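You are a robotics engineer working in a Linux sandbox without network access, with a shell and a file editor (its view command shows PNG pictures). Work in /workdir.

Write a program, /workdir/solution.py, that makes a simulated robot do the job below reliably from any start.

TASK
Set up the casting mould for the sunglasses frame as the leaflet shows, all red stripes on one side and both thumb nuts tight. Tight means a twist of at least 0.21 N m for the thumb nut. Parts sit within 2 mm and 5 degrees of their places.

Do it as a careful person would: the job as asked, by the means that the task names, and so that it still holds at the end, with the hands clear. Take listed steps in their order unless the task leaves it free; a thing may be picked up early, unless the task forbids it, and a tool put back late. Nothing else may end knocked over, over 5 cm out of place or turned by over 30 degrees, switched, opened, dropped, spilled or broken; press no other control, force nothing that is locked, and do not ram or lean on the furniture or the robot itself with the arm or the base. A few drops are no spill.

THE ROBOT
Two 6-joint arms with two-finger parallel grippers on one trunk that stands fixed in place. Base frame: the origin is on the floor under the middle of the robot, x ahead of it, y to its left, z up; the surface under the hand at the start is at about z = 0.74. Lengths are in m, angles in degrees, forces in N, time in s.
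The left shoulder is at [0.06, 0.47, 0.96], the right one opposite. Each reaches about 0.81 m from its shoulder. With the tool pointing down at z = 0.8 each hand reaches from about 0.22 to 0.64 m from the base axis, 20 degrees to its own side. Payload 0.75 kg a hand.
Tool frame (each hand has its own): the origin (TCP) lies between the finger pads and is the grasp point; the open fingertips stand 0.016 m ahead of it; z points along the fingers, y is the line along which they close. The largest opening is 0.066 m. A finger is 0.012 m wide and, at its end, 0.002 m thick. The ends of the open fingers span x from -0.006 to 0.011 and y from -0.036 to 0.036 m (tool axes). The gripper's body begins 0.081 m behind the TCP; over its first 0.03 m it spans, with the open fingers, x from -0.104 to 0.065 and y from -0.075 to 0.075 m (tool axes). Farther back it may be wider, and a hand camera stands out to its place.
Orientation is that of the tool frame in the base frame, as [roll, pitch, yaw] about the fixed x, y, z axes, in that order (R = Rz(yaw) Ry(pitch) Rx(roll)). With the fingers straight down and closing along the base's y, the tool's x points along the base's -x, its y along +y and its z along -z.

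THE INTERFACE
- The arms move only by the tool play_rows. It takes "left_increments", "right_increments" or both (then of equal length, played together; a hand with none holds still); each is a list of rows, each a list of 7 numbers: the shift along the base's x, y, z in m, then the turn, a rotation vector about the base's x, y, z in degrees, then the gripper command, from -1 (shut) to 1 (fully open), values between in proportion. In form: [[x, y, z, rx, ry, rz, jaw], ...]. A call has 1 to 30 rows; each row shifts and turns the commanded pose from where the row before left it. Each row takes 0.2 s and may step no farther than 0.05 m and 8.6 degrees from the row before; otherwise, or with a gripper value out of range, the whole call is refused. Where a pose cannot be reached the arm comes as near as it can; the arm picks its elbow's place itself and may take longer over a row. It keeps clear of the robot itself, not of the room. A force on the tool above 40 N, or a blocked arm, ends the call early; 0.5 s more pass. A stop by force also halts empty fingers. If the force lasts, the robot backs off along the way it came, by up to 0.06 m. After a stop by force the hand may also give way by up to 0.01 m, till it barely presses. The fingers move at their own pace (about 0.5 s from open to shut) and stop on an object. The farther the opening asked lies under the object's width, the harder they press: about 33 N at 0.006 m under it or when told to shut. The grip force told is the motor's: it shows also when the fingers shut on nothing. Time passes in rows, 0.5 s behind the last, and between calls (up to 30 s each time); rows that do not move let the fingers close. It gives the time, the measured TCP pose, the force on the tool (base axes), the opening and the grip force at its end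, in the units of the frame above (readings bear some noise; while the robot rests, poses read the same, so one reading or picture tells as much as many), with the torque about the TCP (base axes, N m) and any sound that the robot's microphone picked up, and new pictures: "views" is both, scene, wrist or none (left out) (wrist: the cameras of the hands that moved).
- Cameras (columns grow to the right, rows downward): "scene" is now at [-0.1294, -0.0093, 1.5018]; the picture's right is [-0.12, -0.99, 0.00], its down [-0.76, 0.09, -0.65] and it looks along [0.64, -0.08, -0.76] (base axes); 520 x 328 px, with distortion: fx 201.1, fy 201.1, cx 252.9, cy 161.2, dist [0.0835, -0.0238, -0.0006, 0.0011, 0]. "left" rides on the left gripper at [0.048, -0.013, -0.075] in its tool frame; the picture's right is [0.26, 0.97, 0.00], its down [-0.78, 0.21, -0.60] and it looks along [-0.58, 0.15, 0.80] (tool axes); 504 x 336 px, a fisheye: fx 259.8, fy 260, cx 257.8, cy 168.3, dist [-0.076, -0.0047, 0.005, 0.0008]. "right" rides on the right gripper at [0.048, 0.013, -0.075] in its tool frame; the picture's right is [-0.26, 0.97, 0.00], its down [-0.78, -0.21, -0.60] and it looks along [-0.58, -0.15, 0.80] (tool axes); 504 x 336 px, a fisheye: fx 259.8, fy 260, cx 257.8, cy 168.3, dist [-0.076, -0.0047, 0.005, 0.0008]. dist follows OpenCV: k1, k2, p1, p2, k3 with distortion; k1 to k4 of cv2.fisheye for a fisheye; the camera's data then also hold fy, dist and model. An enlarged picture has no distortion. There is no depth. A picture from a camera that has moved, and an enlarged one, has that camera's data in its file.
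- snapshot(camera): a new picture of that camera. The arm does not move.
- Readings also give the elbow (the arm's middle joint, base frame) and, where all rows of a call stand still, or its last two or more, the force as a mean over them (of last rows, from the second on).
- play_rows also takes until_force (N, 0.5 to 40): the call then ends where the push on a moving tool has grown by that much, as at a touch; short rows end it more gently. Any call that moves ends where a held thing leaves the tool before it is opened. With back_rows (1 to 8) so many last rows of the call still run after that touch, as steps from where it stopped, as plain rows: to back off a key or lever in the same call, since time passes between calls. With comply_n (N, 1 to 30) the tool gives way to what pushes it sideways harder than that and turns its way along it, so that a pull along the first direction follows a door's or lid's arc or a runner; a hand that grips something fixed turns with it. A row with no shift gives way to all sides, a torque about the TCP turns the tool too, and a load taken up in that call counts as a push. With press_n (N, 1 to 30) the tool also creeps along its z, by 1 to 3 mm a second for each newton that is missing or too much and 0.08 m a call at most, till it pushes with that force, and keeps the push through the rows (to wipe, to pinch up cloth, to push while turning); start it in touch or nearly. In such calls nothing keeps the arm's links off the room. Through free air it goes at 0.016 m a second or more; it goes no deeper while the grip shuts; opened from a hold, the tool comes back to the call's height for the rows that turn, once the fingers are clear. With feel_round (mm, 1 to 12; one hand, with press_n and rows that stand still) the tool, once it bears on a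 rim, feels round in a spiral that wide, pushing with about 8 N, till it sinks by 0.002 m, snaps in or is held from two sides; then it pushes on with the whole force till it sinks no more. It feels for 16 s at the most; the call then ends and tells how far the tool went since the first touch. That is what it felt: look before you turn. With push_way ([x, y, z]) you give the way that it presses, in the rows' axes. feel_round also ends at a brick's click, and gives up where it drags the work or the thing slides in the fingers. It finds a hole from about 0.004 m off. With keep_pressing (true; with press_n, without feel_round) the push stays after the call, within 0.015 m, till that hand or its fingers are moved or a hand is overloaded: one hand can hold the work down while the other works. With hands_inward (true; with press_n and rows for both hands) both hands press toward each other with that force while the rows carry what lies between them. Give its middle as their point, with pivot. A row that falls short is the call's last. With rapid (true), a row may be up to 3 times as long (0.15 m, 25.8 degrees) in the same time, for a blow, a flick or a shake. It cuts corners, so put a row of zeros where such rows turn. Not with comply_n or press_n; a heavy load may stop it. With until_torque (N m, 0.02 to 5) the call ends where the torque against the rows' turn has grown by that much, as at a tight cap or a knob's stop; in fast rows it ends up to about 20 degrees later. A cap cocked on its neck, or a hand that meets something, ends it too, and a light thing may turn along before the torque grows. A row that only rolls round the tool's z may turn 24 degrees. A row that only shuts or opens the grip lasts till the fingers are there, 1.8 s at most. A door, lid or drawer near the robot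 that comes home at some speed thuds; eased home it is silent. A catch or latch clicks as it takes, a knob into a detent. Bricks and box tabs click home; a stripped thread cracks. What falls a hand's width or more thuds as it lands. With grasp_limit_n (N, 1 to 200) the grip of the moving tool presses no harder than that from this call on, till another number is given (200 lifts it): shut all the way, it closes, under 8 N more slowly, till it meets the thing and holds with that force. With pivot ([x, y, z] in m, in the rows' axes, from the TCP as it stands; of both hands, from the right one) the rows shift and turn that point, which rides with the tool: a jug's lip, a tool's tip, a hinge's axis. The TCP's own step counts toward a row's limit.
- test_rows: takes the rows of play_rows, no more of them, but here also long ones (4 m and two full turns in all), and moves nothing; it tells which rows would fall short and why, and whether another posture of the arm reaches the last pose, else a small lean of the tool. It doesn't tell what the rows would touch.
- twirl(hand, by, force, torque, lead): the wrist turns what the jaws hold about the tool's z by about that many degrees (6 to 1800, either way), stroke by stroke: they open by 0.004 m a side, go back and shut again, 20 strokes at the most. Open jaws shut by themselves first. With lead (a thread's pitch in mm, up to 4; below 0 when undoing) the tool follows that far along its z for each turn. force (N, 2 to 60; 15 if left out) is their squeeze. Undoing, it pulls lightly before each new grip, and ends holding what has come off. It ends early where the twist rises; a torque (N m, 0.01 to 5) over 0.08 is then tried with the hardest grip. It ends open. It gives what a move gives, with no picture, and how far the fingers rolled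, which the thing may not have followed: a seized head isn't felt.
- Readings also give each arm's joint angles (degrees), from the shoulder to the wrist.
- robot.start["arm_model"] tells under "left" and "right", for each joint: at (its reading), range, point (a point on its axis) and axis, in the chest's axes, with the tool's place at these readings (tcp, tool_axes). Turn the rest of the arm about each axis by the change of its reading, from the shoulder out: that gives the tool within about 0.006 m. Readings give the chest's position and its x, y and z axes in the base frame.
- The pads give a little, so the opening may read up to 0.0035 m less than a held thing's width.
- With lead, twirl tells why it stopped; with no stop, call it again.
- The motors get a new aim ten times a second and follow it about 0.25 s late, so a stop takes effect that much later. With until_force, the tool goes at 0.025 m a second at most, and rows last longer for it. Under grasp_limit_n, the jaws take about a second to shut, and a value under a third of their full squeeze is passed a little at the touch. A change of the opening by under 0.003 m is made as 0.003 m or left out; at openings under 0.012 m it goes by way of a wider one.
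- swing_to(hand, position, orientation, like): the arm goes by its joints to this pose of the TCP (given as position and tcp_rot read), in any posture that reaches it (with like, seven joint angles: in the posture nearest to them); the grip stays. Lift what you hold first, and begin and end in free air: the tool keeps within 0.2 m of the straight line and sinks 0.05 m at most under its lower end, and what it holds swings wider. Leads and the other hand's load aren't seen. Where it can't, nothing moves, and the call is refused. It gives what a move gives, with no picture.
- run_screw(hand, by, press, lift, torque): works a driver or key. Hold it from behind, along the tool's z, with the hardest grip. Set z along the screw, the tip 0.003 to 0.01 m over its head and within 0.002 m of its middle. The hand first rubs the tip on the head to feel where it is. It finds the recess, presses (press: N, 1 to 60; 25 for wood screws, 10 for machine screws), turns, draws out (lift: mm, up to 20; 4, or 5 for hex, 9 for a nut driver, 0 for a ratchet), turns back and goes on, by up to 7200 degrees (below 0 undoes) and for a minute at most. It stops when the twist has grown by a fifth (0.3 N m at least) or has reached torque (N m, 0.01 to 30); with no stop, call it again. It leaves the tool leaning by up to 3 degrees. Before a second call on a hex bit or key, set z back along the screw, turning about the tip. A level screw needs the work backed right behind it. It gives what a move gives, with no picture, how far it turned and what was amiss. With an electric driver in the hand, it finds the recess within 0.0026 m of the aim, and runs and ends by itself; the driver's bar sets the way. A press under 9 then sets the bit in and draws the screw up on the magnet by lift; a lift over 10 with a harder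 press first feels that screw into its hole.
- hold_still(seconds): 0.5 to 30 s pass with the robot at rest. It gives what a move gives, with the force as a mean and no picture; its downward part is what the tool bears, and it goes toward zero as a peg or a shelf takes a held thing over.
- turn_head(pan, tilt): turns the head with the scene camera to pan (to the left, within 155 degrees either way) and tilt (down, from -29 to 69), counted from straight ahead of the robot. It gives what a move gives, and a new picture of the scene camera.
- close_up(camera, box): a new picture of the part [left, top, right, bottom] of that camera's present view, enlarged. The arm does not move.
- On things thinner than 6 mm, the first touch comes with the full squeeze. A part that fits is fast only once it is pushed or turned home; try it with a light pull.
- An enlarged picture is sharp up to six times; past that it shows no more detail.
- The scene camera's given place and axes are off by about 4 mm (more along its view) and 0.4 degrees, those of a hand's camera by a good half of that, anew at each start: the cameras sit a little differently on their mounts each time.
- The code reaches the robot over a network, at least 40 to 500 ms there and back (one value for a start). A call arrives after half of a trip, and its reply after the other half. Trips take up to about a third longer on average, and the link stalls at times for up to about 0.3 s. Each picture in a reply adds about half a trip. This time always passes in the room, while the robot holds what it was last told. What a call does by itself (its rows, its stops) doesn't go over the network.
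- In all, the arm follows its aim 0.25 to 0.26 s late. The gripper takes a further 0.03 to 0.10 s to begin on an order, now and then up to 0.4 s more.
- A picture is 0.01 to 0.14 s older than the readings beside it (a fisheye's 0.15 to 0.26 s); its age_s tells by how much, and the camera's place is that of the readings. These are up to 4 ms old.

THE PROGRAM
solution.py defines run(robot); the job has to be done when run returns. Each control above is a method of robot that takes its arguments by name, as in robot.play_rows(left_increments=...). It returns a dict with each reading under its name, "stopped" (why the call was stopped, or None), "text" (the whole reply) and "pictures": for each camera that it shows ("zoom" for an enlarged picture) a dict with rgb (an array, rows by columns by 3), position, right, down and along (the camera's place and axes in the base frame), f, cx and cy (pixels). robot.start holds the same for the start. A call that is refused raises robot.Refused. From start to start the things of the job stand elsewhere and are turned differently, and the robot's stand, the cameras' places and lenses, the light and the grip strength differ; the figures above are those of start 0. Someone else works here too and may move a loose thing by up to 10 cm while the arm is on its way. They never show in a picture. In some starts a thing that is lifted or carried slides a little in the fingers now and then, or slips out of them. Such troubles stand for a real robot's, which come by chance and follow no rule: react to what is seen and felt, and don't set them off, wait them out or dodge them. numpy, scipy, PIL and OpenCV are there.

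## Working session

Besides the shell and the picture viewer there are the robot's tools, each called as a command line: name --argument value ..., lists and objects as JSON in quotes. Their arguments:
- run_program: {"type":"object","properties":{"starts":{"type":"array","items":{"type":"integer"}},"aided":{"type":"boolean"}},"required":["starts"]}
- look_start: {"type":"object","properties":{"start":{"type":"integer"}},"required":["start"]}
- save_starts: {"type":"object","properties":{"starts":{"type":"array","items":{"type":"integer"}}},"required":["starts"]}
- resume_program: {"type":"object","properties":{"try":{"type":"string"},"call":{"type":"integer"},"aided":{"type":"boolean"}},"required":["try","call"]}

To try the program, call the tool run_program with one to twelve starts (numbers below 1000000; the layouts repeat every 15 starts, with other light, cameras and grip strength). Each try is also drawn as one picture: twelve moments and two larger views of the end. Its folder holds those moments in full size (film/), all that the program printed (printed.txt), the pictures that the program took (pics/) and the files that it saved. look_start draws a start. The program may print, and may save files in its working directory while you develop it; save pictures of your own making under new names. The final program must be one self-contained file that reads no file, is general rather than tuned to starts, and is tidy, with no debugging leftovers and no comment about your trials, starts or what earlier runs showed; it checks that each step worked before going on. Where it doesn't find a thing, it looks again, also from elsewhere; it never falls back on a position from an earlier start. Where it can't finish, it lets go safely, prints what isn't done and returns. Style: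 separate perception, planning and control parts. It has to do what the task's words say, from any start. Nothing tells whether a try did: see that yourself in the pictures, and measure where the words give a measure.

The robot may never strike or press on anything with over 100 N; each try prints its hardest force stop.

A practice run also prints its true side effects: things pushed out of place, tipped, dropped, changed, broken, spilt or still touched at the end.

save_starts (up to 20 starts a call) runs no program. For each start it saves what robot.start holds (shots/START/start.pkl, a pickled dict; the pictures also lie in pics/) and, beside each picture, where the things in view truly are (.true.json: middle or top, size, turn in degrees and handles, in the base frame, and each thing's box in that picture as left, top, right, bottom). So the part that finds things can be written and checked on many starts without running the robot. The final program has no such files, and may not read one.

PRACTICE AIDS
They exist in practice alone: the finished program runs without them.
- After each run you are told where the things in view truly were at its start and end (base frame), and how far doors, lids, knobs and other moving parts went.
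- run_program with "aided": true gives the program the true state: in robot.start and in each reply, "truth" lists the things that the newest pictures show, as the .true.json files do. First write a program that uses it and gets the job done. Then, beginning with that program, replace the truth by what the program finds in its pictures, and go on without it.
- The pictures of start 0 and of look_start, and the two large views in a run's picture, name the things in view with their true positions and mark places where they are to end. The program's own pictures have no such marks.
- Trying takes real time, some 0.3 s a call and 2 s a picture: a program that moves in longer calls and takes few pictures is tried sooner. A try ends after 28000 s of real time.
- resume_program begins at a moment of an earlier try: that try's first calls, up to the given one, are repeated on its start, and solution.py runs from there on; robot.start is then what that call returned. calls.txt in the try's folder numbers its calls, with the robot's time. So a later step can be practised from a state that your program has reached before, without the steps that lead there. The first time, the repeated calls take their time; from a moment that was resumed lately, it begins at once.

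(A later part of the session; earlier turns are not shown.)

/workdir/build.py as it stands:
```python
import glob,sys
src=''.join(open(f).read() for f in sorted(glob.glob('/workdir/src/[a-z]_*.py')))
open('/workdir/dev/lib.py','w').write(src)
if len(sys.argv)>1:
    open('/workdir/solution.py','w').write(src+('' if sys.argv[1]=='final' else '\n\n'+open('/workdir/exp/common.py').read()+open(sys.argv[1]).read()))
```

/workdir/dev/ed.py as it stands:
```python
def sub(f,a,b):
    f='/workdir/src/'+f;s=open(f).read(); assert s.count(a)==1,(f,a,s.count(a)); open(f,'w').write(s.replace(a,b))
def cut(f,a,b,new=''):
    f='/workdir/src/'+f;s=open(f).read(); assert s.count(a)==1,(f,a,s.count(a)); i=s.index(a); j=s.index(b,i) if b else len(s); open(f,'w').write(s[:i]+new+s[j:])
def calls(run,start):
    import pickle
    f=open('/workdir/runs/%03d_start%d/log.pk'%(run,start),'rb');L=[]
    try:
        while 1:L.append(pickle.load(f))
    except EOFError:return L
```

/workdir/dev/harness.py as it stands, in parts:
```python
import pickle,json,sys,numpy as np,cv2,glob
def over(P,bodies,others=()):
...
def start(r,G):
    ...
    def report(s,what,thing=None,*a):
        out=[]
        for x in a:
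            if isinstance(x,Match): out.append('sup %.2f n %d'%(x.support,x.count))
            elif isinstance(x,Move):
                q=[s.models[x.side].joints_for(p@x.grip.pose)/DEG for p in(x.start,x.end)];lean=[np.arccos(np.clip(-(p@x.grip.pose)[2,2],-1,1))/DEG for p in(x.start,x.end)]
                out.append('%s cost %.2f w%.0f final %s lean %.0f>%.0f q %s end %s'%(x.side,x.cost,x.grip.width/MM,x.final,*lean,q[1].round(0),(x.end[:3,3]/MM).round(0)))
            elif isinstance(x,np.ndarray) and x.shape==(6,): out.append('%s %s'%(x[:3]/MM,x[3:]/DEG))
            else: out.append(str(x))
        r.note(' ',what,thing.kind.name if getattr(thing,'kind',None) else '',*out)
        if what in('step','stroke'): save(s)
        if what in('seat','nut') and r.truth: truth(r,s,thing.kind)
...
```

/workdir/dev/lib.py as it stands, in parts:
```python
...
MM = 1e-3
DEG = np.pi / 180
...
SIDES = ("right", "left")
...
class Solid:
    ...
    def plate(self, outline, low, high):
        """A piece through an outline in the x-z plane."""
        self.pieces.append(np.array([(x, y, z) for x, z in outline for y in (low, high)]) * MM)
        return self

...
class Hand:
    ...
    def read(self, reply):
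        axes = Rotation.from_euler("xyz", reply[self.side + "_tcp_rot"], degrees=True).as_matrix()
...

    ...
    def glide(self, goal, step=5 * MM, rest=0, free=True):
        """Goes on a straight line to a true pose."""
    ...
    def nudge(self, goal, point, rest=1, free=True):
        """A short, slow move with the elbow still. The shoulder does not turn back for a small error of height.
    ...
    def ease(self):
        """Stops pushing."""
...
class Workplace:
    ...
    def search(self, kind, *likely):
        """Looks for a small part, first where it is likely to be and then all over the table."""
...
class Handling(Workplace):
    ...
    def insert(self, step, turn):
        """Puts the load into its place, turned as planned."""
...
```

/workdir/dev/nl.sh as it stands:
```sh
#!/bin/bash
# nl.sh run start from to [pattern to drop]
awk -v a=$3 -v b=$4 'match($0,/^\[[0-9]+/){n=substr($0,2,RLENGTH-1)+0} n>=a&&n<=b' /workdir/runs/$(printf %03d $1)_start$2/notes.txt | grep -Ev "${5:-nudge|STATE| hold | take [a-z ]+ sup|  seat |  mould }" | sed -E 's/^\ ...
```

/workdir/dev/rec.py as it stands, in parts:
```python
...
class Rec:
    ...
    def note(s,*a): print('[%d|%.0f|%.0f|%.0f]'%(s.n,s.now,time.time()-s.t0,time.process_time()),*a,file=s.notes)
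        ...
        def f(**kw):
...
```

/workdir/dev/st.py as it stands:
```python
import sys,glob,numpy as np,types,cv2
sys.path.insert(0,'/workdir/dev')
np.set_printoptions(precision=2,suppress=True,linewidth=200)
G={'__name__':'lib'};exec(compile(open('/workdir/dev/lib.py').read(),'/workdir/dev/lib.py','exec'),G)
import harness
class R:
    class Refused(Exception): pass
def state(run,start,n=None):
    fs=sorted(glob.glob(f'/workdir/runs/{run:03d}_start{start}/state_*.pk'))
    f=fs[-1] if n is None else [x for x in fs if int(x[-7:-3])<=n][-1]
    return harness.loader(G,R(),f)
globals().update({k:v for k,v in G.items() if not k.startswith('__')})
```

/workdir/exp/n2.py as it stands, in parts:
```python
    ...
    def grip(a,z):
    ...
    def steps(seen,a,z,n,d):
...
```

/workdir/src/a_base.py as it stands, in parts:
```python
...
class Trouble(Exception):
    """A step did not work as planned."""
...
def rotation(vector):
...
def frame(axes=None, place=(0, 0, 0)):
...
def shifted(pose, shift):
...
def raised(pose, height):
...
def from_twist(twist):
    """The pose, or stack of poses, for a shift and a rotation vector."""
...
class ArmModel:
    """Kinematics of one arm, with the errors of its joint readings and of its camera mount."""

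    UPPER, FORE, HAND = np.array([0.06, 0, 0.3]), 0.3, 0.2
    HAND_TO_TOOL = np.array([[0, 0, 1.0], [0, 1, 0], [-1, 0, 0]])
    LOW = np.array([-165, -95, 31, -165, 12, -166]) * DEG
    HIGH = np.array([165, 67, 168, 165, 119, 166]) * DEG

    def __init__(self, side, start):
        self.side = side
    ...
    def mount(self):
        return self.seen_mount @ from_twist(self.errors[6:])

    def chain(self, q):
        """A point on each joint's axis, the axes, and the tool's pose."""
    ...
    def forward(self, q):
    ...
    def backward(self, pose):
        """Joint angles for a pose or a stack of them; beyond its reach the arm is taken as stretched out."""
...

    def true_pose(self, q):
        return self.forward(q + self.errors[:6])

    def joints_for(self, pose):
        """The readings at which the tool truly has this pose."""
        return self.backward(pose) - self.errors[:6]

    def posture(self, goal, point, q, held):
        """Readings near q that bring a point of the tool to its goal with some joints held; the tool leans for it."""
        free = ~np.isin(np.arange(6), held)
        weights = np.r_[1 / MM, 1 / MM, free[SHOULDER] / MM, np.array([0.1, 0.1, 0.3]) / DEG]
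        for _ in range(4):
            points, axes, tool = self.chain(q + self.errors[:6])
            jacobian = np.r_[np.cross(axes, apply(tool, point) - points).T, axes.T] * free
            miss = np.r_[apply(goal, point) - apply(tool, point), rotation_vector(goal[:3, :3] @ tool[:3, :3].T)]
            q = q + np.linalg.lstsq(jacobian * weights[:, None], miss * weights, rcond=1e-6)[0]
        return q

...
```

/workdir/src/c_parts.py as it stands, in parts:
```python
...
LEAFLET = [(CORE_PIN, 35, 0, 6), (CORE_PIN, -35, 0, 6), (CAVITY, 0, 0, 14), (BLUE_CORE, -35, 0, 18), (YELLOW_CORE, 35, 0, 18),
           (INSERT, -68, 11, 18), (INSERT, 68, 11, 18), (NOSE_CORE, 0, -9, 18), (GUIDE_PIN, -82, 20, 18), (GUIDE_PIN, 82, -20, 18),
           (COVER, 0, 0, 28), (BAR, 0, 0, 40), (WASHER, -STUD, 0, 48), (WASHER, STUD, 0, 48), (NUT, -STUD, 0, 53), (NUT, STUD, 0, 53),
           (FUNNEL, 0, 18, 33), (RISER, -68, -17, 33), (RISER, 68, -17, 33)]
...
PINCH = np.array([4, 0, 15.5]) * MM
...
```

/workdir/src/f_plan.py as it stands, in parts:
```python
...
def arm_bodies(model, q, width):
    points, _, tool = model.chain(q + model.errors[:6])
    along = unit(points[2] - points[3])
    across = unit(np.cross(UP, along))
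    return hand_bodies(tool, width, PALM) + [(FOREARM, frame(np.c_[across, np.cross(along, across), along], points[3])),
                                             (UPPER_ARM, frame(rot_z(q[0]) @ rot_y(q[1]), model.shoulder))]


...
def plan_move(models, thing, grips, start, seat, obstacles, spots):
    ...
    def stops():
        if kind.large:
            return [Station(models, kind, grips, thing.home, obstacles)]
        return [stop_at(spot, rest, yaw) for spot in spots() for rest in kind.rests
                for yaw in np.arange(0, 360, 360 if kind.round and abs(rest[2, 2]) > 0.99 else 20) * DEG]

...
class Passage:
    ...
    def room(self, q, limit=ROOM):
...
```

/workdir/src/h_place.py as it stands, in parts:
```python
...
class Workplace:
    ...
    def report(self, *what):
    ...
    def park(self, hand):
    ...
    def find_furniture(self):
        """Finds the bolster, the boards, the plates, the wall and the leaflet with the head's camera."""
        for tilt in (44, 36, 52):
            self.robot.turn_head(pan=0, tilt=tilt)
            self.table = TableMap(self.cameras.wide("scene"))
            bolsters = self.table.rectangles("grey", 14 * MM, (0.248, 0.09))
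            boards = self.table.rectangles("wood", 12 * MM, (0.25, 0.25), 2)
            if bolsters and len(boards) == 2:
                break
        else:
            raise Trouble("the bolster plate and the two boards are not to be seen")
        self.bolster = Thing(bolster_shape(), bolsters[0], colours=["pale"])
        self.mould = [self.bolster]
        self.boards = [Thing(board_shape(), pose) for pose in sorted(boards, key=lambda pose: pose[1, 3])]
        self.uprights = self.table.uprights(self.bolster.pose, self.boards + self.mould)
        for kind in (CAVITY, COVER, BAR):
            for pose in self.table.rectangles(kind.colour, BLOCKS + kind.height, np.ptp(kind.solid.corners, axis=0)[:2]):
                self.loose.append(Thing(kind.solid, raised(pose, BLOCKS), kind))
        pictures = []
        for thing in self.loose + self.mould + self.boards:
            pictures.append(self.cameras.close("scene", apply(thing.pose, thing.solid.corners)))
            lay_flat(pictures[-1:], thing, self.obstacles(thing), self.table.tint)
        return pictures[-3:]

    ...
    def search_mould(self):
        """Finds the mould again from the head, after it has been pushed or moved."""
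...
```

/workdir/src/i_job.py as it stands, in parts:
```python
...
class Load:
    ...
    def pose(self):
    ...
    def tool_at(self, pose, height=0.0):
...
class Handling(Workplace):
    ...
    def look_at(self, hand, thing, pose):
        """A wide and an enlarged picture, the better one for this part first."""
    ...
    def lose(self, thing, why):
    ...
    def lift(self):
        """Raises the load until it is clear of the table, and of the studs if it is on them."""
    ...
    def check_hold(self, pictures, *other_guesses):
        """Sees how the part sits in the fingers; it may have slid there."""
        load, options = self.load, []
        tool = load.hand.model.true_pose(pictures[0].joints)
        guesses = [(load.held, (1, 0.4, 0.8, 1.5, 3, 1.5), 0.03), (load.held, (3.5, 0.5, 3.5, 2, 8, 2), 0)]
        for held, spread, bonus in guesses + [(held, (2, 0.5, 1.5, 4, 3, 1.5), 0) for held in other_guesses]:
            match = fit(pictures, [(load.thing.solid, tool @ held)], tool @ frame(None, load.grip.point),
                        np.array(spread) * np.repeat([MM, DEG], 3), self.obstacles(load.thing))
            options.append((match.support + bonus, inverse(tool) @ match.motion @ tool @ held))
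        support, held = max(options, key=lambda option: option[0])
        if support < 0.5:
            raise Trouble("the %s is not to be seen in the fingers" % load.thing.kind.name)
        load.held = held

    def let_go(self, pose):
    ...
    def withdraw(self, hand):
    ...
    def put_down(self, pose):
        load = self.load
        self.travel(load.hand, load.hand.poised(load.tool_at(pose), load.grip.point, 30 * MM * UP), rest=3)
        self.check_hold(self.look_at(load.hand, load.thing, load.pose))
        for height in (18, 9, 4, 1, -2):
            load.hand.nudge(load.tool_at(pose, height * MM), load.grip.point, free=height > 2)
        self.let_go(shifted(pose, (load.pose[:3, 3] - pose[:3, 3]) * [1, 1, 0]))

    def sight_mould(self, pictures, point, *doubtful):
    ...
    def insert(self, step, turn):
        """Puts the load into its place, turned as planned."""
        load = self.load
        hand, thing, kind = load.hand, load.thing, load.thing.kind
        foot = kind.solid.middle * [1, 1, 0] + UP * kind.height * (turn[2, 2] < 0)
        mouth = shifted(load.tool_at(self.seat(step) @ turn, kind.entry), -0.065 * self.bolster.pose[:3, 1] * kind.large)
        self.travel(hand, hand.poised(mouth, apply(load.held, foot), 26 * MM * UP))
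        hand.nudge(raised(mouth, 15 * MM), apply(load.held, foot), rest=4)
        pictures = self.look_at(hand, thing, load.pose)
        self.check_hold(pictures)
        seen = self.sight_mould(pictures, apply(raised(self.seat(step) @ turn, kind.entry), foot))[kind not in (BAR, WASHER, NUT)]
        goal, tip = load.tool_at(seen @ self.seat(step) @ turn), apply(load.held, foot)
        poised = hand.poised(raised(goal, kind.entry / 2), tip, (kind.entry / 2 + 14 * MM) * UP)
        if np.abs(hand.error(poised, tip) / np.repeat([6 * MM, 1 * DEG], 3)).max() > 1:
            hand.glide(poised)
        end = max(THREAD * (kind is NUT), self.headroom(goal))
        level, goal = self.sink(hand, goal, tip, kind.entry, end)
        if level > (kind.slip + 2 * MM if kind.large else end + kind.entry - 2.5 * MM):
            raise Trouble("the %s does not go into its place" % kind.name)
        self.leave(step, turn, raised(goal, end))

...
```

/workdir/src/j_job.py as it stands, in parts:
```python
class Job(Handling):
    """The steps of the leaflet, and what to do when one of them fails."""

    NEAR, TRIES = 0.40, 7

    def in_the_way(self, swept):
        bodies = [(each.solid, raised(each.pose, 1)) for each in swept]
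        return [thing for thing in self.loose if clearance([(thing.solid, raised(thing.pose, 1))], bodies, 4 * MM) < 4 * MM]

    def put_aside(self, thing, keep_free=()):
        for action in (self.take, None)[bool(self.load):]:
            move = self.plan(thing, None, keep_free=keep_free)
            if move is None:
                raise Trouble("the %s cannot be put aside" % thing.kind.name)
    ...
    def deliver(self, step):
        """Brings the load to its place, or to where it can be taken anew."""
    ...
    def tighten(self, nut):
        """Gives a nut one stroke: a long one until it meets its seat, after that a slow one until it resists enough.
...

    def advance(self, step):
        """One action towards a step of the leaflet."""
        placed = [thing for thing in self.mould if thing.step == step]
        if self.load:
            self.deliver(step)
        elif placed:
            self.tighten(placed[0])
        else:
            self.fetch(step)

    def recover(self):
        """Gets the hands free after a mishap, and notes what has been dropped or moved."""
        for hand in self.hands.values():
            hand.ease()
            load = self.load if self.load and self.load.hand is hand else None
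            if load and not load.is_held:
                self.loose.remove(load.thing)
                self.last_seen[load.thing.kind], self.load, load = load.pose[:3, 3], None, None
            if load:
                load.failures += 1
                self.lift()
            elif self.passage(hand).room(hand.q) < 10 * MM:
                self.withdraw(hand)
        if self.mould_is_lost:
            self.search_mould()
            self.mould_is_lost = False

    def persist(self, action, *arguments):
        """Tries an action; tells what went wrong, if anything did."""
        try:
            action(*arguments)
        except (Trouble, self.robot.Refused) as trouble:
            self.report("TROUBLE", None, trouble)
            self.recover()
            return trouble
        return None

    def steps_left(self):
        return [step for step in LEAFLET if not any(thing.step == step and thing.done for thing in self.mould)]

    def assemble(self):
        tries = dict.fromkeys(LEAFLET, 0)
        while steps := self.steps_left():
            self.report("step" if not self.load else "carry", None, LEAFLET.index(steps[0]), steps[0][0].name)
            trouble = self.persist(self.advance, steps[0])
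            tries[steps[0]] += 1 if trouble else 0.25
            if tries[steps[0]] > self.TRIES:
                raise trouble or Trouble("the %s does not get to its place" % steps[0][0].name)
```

```bash
cd /workdir; W=130 dev/nl.sh 25 4 835 870 'nudge|STATE' | head -60; python3 - <<'E'
import sys; sys.path.insert(0,'dev')
from lib import *
from st import state
import glob
for s in (0,3,4,7,11):
    fs=sorted(glob.glob('runs/025_start%d/state_*.pk'%s))
    J=state(25,s,int(fs[0][-7:-3]))
    for side in SIDES:
        m=J.models[side]; print(s,side,'seen-given',((m.seen_mount-m.given_mount)[:3,3]/MM).round(1),'mount-seen',((m.mount-m.seen_mount)[:3,3]/MM).round(1),(m.errors[9:]/DEG).round(2),'joints',(m.errors[:6]/DEG).round(1))
E
```

```text
835 bear 0.7 3 [-0.76 -1.24 6.45] [-0.77 0.43 -0.08]
836 bear 1.3 3 [-0.79 -1.51 6.48] [-0.73 0.34 -0.17]
837 bear 0.7 8 [-0.56 -1.15 6.45] [-0.76 0.43 -0.18]
838 bear 2 3 [-1.53 -2.64 6.34] [-1.02 0.56 -0.1]
839 bear 2.8 3 [-0.76 -1.98 6.29] [-0.82 0.31 -0.18]
840 bear 0.7 14 [1.07 -0.96 5.63] [-0.54 0.09 -0.25]
841 home [1.07 -1.05 5.63] [-0.55 0.09 -0.05]
841 TROUBLE the riser does not go into its place
844 carry 17 riser
844 replan riser right cost 0.60 w12 final True lean 5>5 q [59. 50. 58. -2. 69. -137.] end [361. 12. 773.]
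849 fit <genexpr> mm [-0.17 0.05 -0.78] deg [-0.45 -3.22 0.27] sup 0.67 n 251
849 fit <genexpr> mm [-0.14 0.06 -0.84] deg [-0.46 -3.23 0.41] sup 0.67 n 251
849 fit sight_mould mm [-0.03 0.01 0.92] deg [0.01 -0.11 -0.04] sup 0.72 n 2339
853 near [0.29 0.22 3.97] [0.59 -0.4 -0.01]
854 sink [-0.19 1.57 6.95] [0.91 -0.4 0.06]
855 bear 0.7 3 [0.08 1.74 6.98] [0.72 -0.46 0.03]
856 bear 1.3 3 [-0.25 0.78 6.96] [0.37 -0.37 0.07]
857 bear 0.7 8 [-0.52 0.56 6.93] [0.34 -0.27 0.17]
858 bear 2 3 [-0.28 0.29 6.95] [0.24 -0.3 0.15]
859 bear 2.8 3 [0.04 0.76 6.89] [0.31 -0.49 0.16]
860 bear 0.7 14 [-0.1 0.64 6.88] [0.4 -0.46 0.28]
861 home [-0.18 0.54 6.85] [0.47 -0.34 -0.01]
861 TROUBLE the riser does not go into its place
864 carry 17 riser
864 replan riser None
864 aside riser right cost 0.76 w12 final True lean 8>8 q [41. 51. 63. -4. 61. -140.] end [502. -108. 740.]
867 fit <genexpr> mm [0.04 0.01 -0.15] deg [0.12 -0.08 0.65] sup 0.72 n 251
867 fit <genexpr> mm [-0.36 -0.14 0.83] deg [0.12 0.07 -0.58] sup 0.73 n 251
0 right seen-given [ 1.6  2.  -5. ] mount-seen [ 0.3 -0.3  0.4] [-0.    0.    0.09] joints [-1.  -0.  -0.3  2.7  0.5  0.9]
0 left seen-given [ 2.   1.5 -1.9] mount-seen [-0.4  0.  -1.6] [-0.04  0.02  0.02] joints [-0.1  0.1 -0.2  0.3 -0.1 -1.6]
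3 right seen-given [ 0.4 -3.4  1.7] mount-seen [ 0.2  0.4 -0.2] [0.   0.13 0.04] joints [ 0.3  0.1 -0.1 -0.3 -0.4  2.3]
3 left seen-given [ 3.4 -0.7 -3.1] mount-seen [-0.7 -0.  -1.4] [-0.21  0.03  0.06] joints [ 0.7 -0.1  0.2 -1.3  0.3 -0.8]
4 right seen-given [-4.  -2.8  1.3] mount-seen [-0.2  1.1 -0.8] [-0.    0.19 -0.  ] joints [ 0.7  0.1 -0.  -2.5 -0.7  4.5]
4 left seen-given [0.7 1.6 0.3] mount-seen [-1.   0.4 -0.5] [-0.08  0.05  0.01] joints [ 0.4 -0.3  0.3 -1.5 -1.3  0.4]
7 right seen-given [ 2.3  1.2 -0.4] mount-seen [-0.5  0.2 -0. ] [-0.07 -0.06 -0.11] joints [ 1.   0.1 -0.3 -2.  -3.5 -1. ]
7 left seen-given [0.6 3.6 2.7] mount-seen [-1.9 -0.2  1.3] [0.08 0.07 0.12] joints [ 0.2  0.4 -0.6 -0.  -1.9 -3.5]
11 right seen-given [ 3.5 -1.3 -4.9] mount-seen [-0.7  0.1  0.5] [0.3  0.08 0.03] joints [-0.5 -0.2 -0.   1.6  1.1  1.2]
11 left seen-given [-0.2  0.4  1.2] mount-seen [-1.2  0.6 -0.9] [0.1  0.11 0.04] joints [ 0.1 -0.1  0.2 -0.   1.5  1.1]
```

```bash
cd /workdir; cat > dev/hb.py <<'E'
import re,sys,numpy as np,glob
run=int(sys.argv[1])
for d in sorted(glob.glob('runs/%03d_start*'%run)):
    L=open(d+'/notes.txt').read().split('\n');name=None;out={'left':[],'right':[]};wait=0
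    for l in L:
        m=re.search(r'\] +(plan|aside) (.*?) (left|right) cost',l)
        if m: name,side=m.group(2),m.group(3)
        if re.search(r'\] +pinch',l) and name: wait=1;fits=[]
        m=re.search(r'fit (<genexpr>|check_hold) mm \[(.*?)\] deg \[(.*?)\] sup (\S+)',l)
        if m and wait:
            fits.append((float(m.group(4)),np.array(m.group(2).split(),float),np.array(m.group(3).split(),float)))
            if len(fits)==2:
                wait=0;s,t,r=fits[1];out[side].append((name,t,r));name=None
    print(d)
    for side in out:
        if out[side]: print('  ',side,' '.join('%s %.1f'%(n[:3],t[1]) for n,t,r in out[side]),'| med',np.median([t for n,t,r in out[side]],0).round(1),np.median([r for n,t,r in out[side]],0).round(1))
E
python3 dev/hb.py 25
```

```text
runs/025_start0
   left cav 0.0 cov 0.1 cla 0.0 | med [0.7 0.  0.1] [0.2 0.  0. ]
   right cor -0.1 cor -0.2 blu -0.2 yel -0.1 yel -0.5 yel -0.1 hin -0.1 hin -0.0 nos -0.2 gui -0.1 gui 0.1 was -0.2 was -0.0 thu -0.3 thu -0.2 fun -0.3 ris -0.2 ris -0.1 | med [ 0.3 -0.1  0. ] [ 0.1 -0.   0. ]
runs/025_start11
   left cav 0.7 cov 0.8 | med [ 0.   0.7 -0.5] [0.3 0.2 0.3]
   right ris 0.5 cor 0.4 cor 0.5 blu 0.5 yel 0.4 hin 0.4 hin 0.5 nos 0.2 nos 0.3 gui 0.4 gui 0.3 | med [0.7 0.4 0.5] [ 0.1 -0.1 -0.1]
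runs/025_start3
   left cav -0.0 hin 0.4 cov 0.1 | med [ 0.   0.1 -0.5] [-0.5 -0.1 -0.3]
   right cor 0.7 cor 0.8 blu 0.7 yel 0.7 hin -0.0 hin 0.7 nos 0.8 gui 0.7 gui 0.7 | med [1.  0.7 0.4] [ 0.1 -0.3 -0. ]
runs/025_start4
   left cav 0.4 cov 0.5 cov 0.5 cla 0.7 | med [-0.1  0.5  0.1] [-0.1  0.1  0.1]
   right was 1.4 was 1.4 thu 1.3 thu 1.4 fun 1.4 fun 1.5 ris 0.9 ris 1.2 ris 1.4 ris 0.8 | med [0.1 1.4 0.1] [ 0.4 -0.  -0.1]
runs/025_start7
   left cav -0.1 cov 0.0 cla 0.0 | med [-0.2  0.  -0.3] [-0.1  0.2 -0.1]
   right was 0.2 was 0.3 thu 0.2 thu 0.2 fun 0.3 ris 0.1 ris 0.3 ris 0.0 | med [0.3 0.2 0. ] [ 0.5 -0.   0.1]
```

```bash
cd /workdir/dev
python3 - <<'E'
from ed import *
sub('a_base.py','''        return self.seen_mount @ from_twist(self.errors[6:])
''','''        """The camera's pose on the tool, turned so that it still sees the fingertips where it did."""
        return frame(rotation(self.errors[9:]), PINCH) @ shifted(self.seen_mount, -PINCH)
''')
sub('a_base.py','''    def true_pose(self, q):
        return self.forward(q + self.errors[:6])
''','''    def true_chain(self, q):
        points, axes, tool = self.chain(q + self.errors[:6])
        return points, axes, tool @ frame(None, self.errors[6:9])

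    def true_pose(self, q):
        return self.true_chain(q)[2]
''')
sub('a_base.py','''        return self.backward(pose) - self.errors[:6]''','''        return self.backward(pose @ frame(None, -self.errors[6:9])) - self.errors[:6]''')
sub('a_base.py','''            points, axes, tool = self.chain(q + self.errors[:6])
            jacobian''','''            points, axes, tool = self.true_chain(q)
            jacobian''')
sub('a_base.py','''with the errors of its joint readings and of its camera mount."""''','''with the errors of its joint readings, of its gripper's place and of its camera's aim."""''')
sub('f_plan.py','model.chain(q + model.errors[:6])','model.true_chain(q)')
sub('f_plan.py','grips, thing.home, obstacles)]','grips, thing.pose if thing.home is None else thing.home, obstacles)]')
sub('h_place.py','''        self.mould = [self.bolster]
''','''        self.mould, self.loose, self.calibration.sightings = [self.bolster], [], []
''')
sub('i_job.py','''        """Sees how the part sits in the fingers; it may have slid there."""
        load, options = self.load, []
''','''        """Sees how the part sits in the fingers, where it may have slid; tells whether that could be made out."""
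        load, options = self.load, []
        if not load.is_held:
            raise Trouble("the %s has slipped out of the fingers" % load.thing.kind.name)
''')
sub('i_job.py','''        if support < 0.5:
            raise Trouble("the %s is not to be seen in the fingers" % load.thing.kind.name)
        load.held = held
''','''        load.held = held if support > 0.5 else load.held
        return support > 0.5
''')
sub('i_job.py','''        self.check_hold(self.look_at(load.hand, load.thing, load.pose))
        for height in (18, 9, 4, 1, -2):
            load.hand.nudge(load.tool_at(pose, height * MM), load.grip.point, free=height > 2)
        self.let_go(shifted(pose, (load.pose[:3, 3] - pose[:3, 3]) * [1, 1, 0]))
''','''        seen = self.check_hold(self.look_at(load.hand, load.thing, load.pose))
        for height in (18, 9, 4, 1, -2):
            load.hand.nudge(load.tool_at(pose, height * MM), load.grip.point, free=height > 2)
        self.let_go(shifted(pose, (load.pose[:3, 3] - pose[:3, 3]) * [1, 1, 0]))
        if not seen:
            self.lose(load.thing, "was set down askew")
''')
sub('i_job.py','''        self.check_hold(pictures)
        seen''','''        if not self.check_hold(pictures):
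            raise Trouble("the %s is not to be made out in the fingers" % kind.name)
        seen''')
sub('j_job.py','''    NEAR, TRIES = 0.40, 7
''','''    NEAR, TRIES = 0.40, 7
    is_upset = False
''')
cut('j_job.py','''    def recover(self):''',None,'''    def recover(self):
        """Gets the hands free after a mishap, and notes what has been dropped or moved."""
        for hand in self.hands.values():
            hand.ease()
            load = self.load if self.load and self.load.hand is hand else None
            if load and not load.is_held:
                self.loose.remove(load.thing)
                self.last_seen[load.thing.kind], self.load, load = load.pose[:3, 3], None, None
            if load:
                load.failures += 1
            if self.passage(hand).room(hand.q) < 12 * MM:
                self.lift() if load else self.withdraw(hand)
        if self.mould_is_lost:
            self.search_mould()
        self.is_upset = self.mould_is_lost = False

    def attempt(self, action, *arguments, times=1):
        """Tries an action; tells what went wrong the last time, if it never worked."""
        for _ in range(times):
            try:
                if self.is_upset:
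                    self.recover()
                action(*arguments)
                return None
            except (Trouble, self.robot.Refused) as trouble:
                self.report("TROUBLE", None, trouble)
                self.is_upset, mishap = True, trouble
        return mishap

    def steps_left(self):
        return [step for step in LEAFLET if not any(thing.step == step and thing.done for thing in self.mould)]

    def prepare(self):
        if trouble := self.attempt(self.survey, times=3):
            raise trouble
        self.report("found", None, *["%s%s%.1f" % (t.kind.name[:5], (t.middle / MM).round(0).astype(int), t.pose[2, 2]) for t in self.loose])
        self.attempt(self.pull_near, times=5)

    def assemble(self):
        """Works through the leaflet. Only a nut that cannot be proved tight does not hold up the steps after it."""
        tries = dict.fromkeys(LEAFLET, 0)
        while steps := [step for step in self.steps_left() if tries[step] <= self.TRIES or not self.placed(step)]:
            if tries[steps[0]] > self.TRIES:
                raise Trouble("the %s does not get to its place" % steps[0][0].name)
            self.report("step" if not self.load else "carry", None, LEAFLET.index(steps[0]), steps[0][0].name)
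            tries[steps[0]] += 1 if self.attempt(self.advance, steps[0]) else 0.25
            if self.placed(LEAFLET[-1]):
                self.attempt(self.review)

    def clear_hands(self):
        """Sets down what is still held, if need be right below, and takes the hands away."""
        if self.load and self.attempt(self.put_aside, self.load.thing) and self.load:
            hand = self.load.hand
            passage = self.passage(hand)
            below = (raised(hand.pose, -depth) for depth in np.arange(0, 1, 2 * MM))
            hand.glide(next(pose for pose in below if passage.room(hand.model.joints_for(pose)) < 2 * MM), 3 * MM, free=False)
            self.let_go(self.load.pose)
        for hand in self.hands.values():
            self.park(hand)


def run(robot):
    job = Job(robot)
    try:
        job.prepare()
        job.assemble()
    except Trouble as trouble:
        print("Stopped: %s." % trouble)
    finally:
        if job.attempt(job.clear_hands, times=3):
            print("The hands could not be taken clear.")
    for kind, x, y, _ in job.steps_left():
        print("Not done: the %s at (%d, %d) mm on the bolster plate." % (kind.name, x, y))
''')
sub('j_job.py','''    def advance(self, step):
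        """One action towards a step of the leaflet."""
        placed = [thing for thing in self.mould if thing.step == step]
        if self.load:
            self.deliver(step)
        elif placed:
            self.tighten(placed[0])
''','''    def placed(self, step):
        return next((thing for thing in self.mould if thing.step == step), None)

    def advance(self, step):
        """One action towards a step of the leaflet."""
        if self.load:
            self.deliver(step)
        elif self.placed(step):
            self.tighten(self.placed(step))
''')
E
cat > ../exp/a.py <<'E'
def body(J,r):
    try:
        if not J.bolster: J.prepare()
        J.assemble()
    except Trouble as t: r.note('FAILED',t)
    J.attempt(J.clear_hands,times=3)
    r.note('DONE' if not J.steps_left() else 'NOT DONE %s'%[LEAFLET.index(s) for s in J.steps_left()])
E
cat rec.py; sed -n 1,94p ../src/a_base.py; grep -n "mount" ../src/*.py | grep -v a_base
```

```text
import pickle,time,traceback,numpy as np,cv2,os,sys
def packed(r):
    r=dict(r);r.pop('truth',None)
    if r.get('pictures'): r['pictures']={k:{**p,'rgb':cv2.imencode('.jpg',p['rgb'],[1,96,cv2.IMWRITE_JPEG_SAMPLING_FACTOR,cv2.IMWRITE_JPEG_SAMPLING_FACTOR_444])[1]} for k,p in r['pictures'].items()}
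    return r
class Rec:
    """records every call of the robot"""
    def __init__(s,robot):
        s._r=robot;s.start=robot.start;s.Refused=robot.Refused;s.tag='';s.t0=time.time();s.notes=open('notes.txt','w',buffering=1);s.now=robot.start.get('time',0)
        s.f=open('log.pk','wb');s.n=0;s.last=dict(name='start',tag='',r=packed(robot.start));s.truth=robot.start.get('truth');s.all_truth={}
    def note(s,*a): print('[%d|%.0f|%.0f|%.0f]'%(s.n,s.now,time.time()-s.t0,time.process_time()),*a,file=s.notes)
    def mark(s,**kw): s.last.update(kw)
    def show(s,name,im): cv2.imwrite('dbg_%04d_%s.jpg'%(s.n,name),im[...,::-1],[1,88])
    def flush(s): pickle.dump(s.last,s.f);s.f.flush()
    def __getattr__(s,name):
        def f(**kw):
            r=getattr(s._r,name)(**kw);s.now=r.get('time',s.now);s.flush();s.n+=1;s.truth=r.get('truth') or s.truth
            for t in r.get('truth') or (): s.all_truth[t['name'],tuple(t['centre'])]=t
            s.last=dict(name=name,tag=s.tag,kw=kw,r=packed(r),wall=time.time()-s.t0)
            if r.get('stopped'): s.note('STOPPED',name,r['stopped'])
            snd=[l for l in r['text'].split('\n') if 'sound' in l or 'heard' in l]
            if snd: s.note('SOUND',snd)
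            return r
        return f
def guarded(robot,body):
    np.set_printoptions(precision=2,suppress=True,linewidth=200);cv2.setNumThreads(1)
    r=Rec(robot);r.note(os.getcwd())
    try: body(r)
    except BaseException: r.note('FAIL',' < '.join('%s:%d'%(f.name,f.lineno) for f in traceback.extract_tb(sys.exc_info()[2])[:1:-1]),repr(sys.exc_info()[1]))
    finally: r.note('end');r.flush()
"""Sets up the casting mould for the sunglasses frame, in the order of its leaflet.

The file has five parts: geometry and models, perception, planning, control and the job.
Poses are 4 x 4 matrices in the base frame, in metres. Shapes are drawn in millimetres.
"""
import functools
import itertools

import cv2
import numpy as np
from scipy import ndimage
from scipy.sparse.csgraph import dijkstra
from scipy.spatial import ConvexHull
from scipy.spatial.transform import Rotation

MM = 1e-3
DEG = np.pi / 180
TABLE = 0.74
UP = np.array([0.0, 0.0, 1.0])
SIDES = ("right", "left")
SHOULDER, ELBOW = 1, 2
OPEN = 0.066


class Trouble(Exception):
    """A step did not work as planned."""


# ======================================================================================
# Geometry and models
# ======================================================================================

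def unit(v):
    return v / (np.linalg.norm(v, axis=-1, keepdims=True) + 1e-12)


def rot_x(a):
    c, s = np.cos(a), np.sin(a)
    return np.array([[1, 0, 0], [0, c, -s], [0, s, c]])


def rot_y(a):
    c, s = np.cos(a), np.sin(a)
    return np.array([[c, 0, s], [0, 1, 0], [-s, 0, c]])


def rot_z(a):
    c, s = np.cos(a), np.sin(a)
    return np.array([[c, -s, 0], [s, c, 0], [0, 0, 1]])


def rotation(vector):
    return cv2.Rodrigues(np.asarray(vector, float))[0]


def rotation_vector(matrix):
    return Rotation.from_matrix(matrix).as_rotvec()


def frame(axes=None, place=(0, 0, 0)):
    pose = np.eye(4)
    if axes is not None:
        pose[:3, :3] = axes
    pose[:3, 3] = place
    return pose


def flat_frame(x, y, z, yaw):
    return frame(rot_z(yaw), (x, y, z))


def inverse(pose):
    return frame(pose[:3, :3].T, -pose[:3, :3].T @ pose[:3, 3])


def apply(pose, points):
    """Points carried by a pose, or by each of a stack of poses."""
    if pose.ndim > 2:
        return points @ pose[:, :3, :3].transpose(0, 2, 1) + pose[:, None, :3, 3]
    return points @ pose[:3, :3].T + pose[:3, 3]


def carried(motion, bodies):
    """Bodies, each a solid with its pose, after a motion."""
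    return [(solid, motion @ pose) for solid, pose in bodies]


def shifted(pose, shift):
    pose = pose.copy()
    pose[..., :3, 3] += shift
    return pose


def raised(pose, height):
../src/d_vision.py:205:    """Finds the errors of the joint readings and camera mounts, and the places of the fixed bodies."""
../src/d_vision.py:219:        return self.models[camera].true_pose(joints) @ self.models[camera].mount
../src/d_vision.py:225:    def find_mount(self, picture, width):
../src/d_vision.py:226:        """Sets a hand's camera on its mount by where it sees the fingertips."""
../src/d_vision.py:228:        match = align([Picture(picture.data, model.given_mount)], hand_bodies(np.eye(4), width, None, FINGERTIP),
../src/d_vision.py:230:        return (inverse(match.motion) @ model.given_mount)[:3, 3]
../src/f_plan.py:70:    grazing = np.maximum(0.9 + poses[..., 2, :3] @ unit(PINCH - model.given_mount[:3, 3]), 0)
../src/f_plan.py:277:        pose = frame(axes, target - axes @ (model.mount[:3, 3] + ray * (distance + more)))
../src/h_place.py:108:            hand, mounts = self.hands[side], []
../src/h_place.py:111:                mounts.append(self.calibration.find_mount(wide[-1], hand.width))
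../src/h_place.py:112:                hand.model.seen_mount = frame(hand.model.given_mount[:3, :3], np.median(mounts, axis=0))
../src/h_place.py:113:                self.calibration.sight(wide[-1], fixed, self.loose, (2.5 if len(mounts) < 4 else 1) * DEG)
```

```bash
cd /workdir/dev; python3 - <<'E'
from ed import *
sub('j_job.py','except (Trouble, self.robot.Refused) as trouble:','except Exception as trouble:')
sub('j_job.py','''    finally:
        if job.attempt(job.clear_hands, times=3):
            print("The hands could not be taken clear.")
''','''    if job.attempt(job.clear_hands, times=3):
        print("The hands could not be taken clear.")
''')
sub('j_job.py','''            raise trouble
''','''            raise Trouble(trouble)
''')
s=open('harness.py').read()
s=s.replace("            else: out.append(str(x))","""            elif isinstance(x,Exception) and not isinstance(x,G['Trouble']): out.append('BUG %r %s'%(x,' < '.join('%s:%d'%(f.name,f.lineno) for f in traceback.extract_tb(x.__traceback__)[::-1])))
            else: out.append(str(x))""").replace("import pickle,json","import traceback,pickle,json")
open('harness.py','w').write(s)
E
cd ..; python3 build.py exp/a.py; python3 -m pyflakes solution.py 2>/dev/null | head; python3 -c "import ast;ast.parse(open('solution.py').read())"; free -m; du -sh runs; df -h /workdir | tail -1
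```

```text
               total        used        free      shared  buff/cache   available
Mem:            3984         384        3537          13         294        3599
Swap:              0           0           0
3.7G	runs
/dev/vda        252G  5.1G   77G   7% /
```

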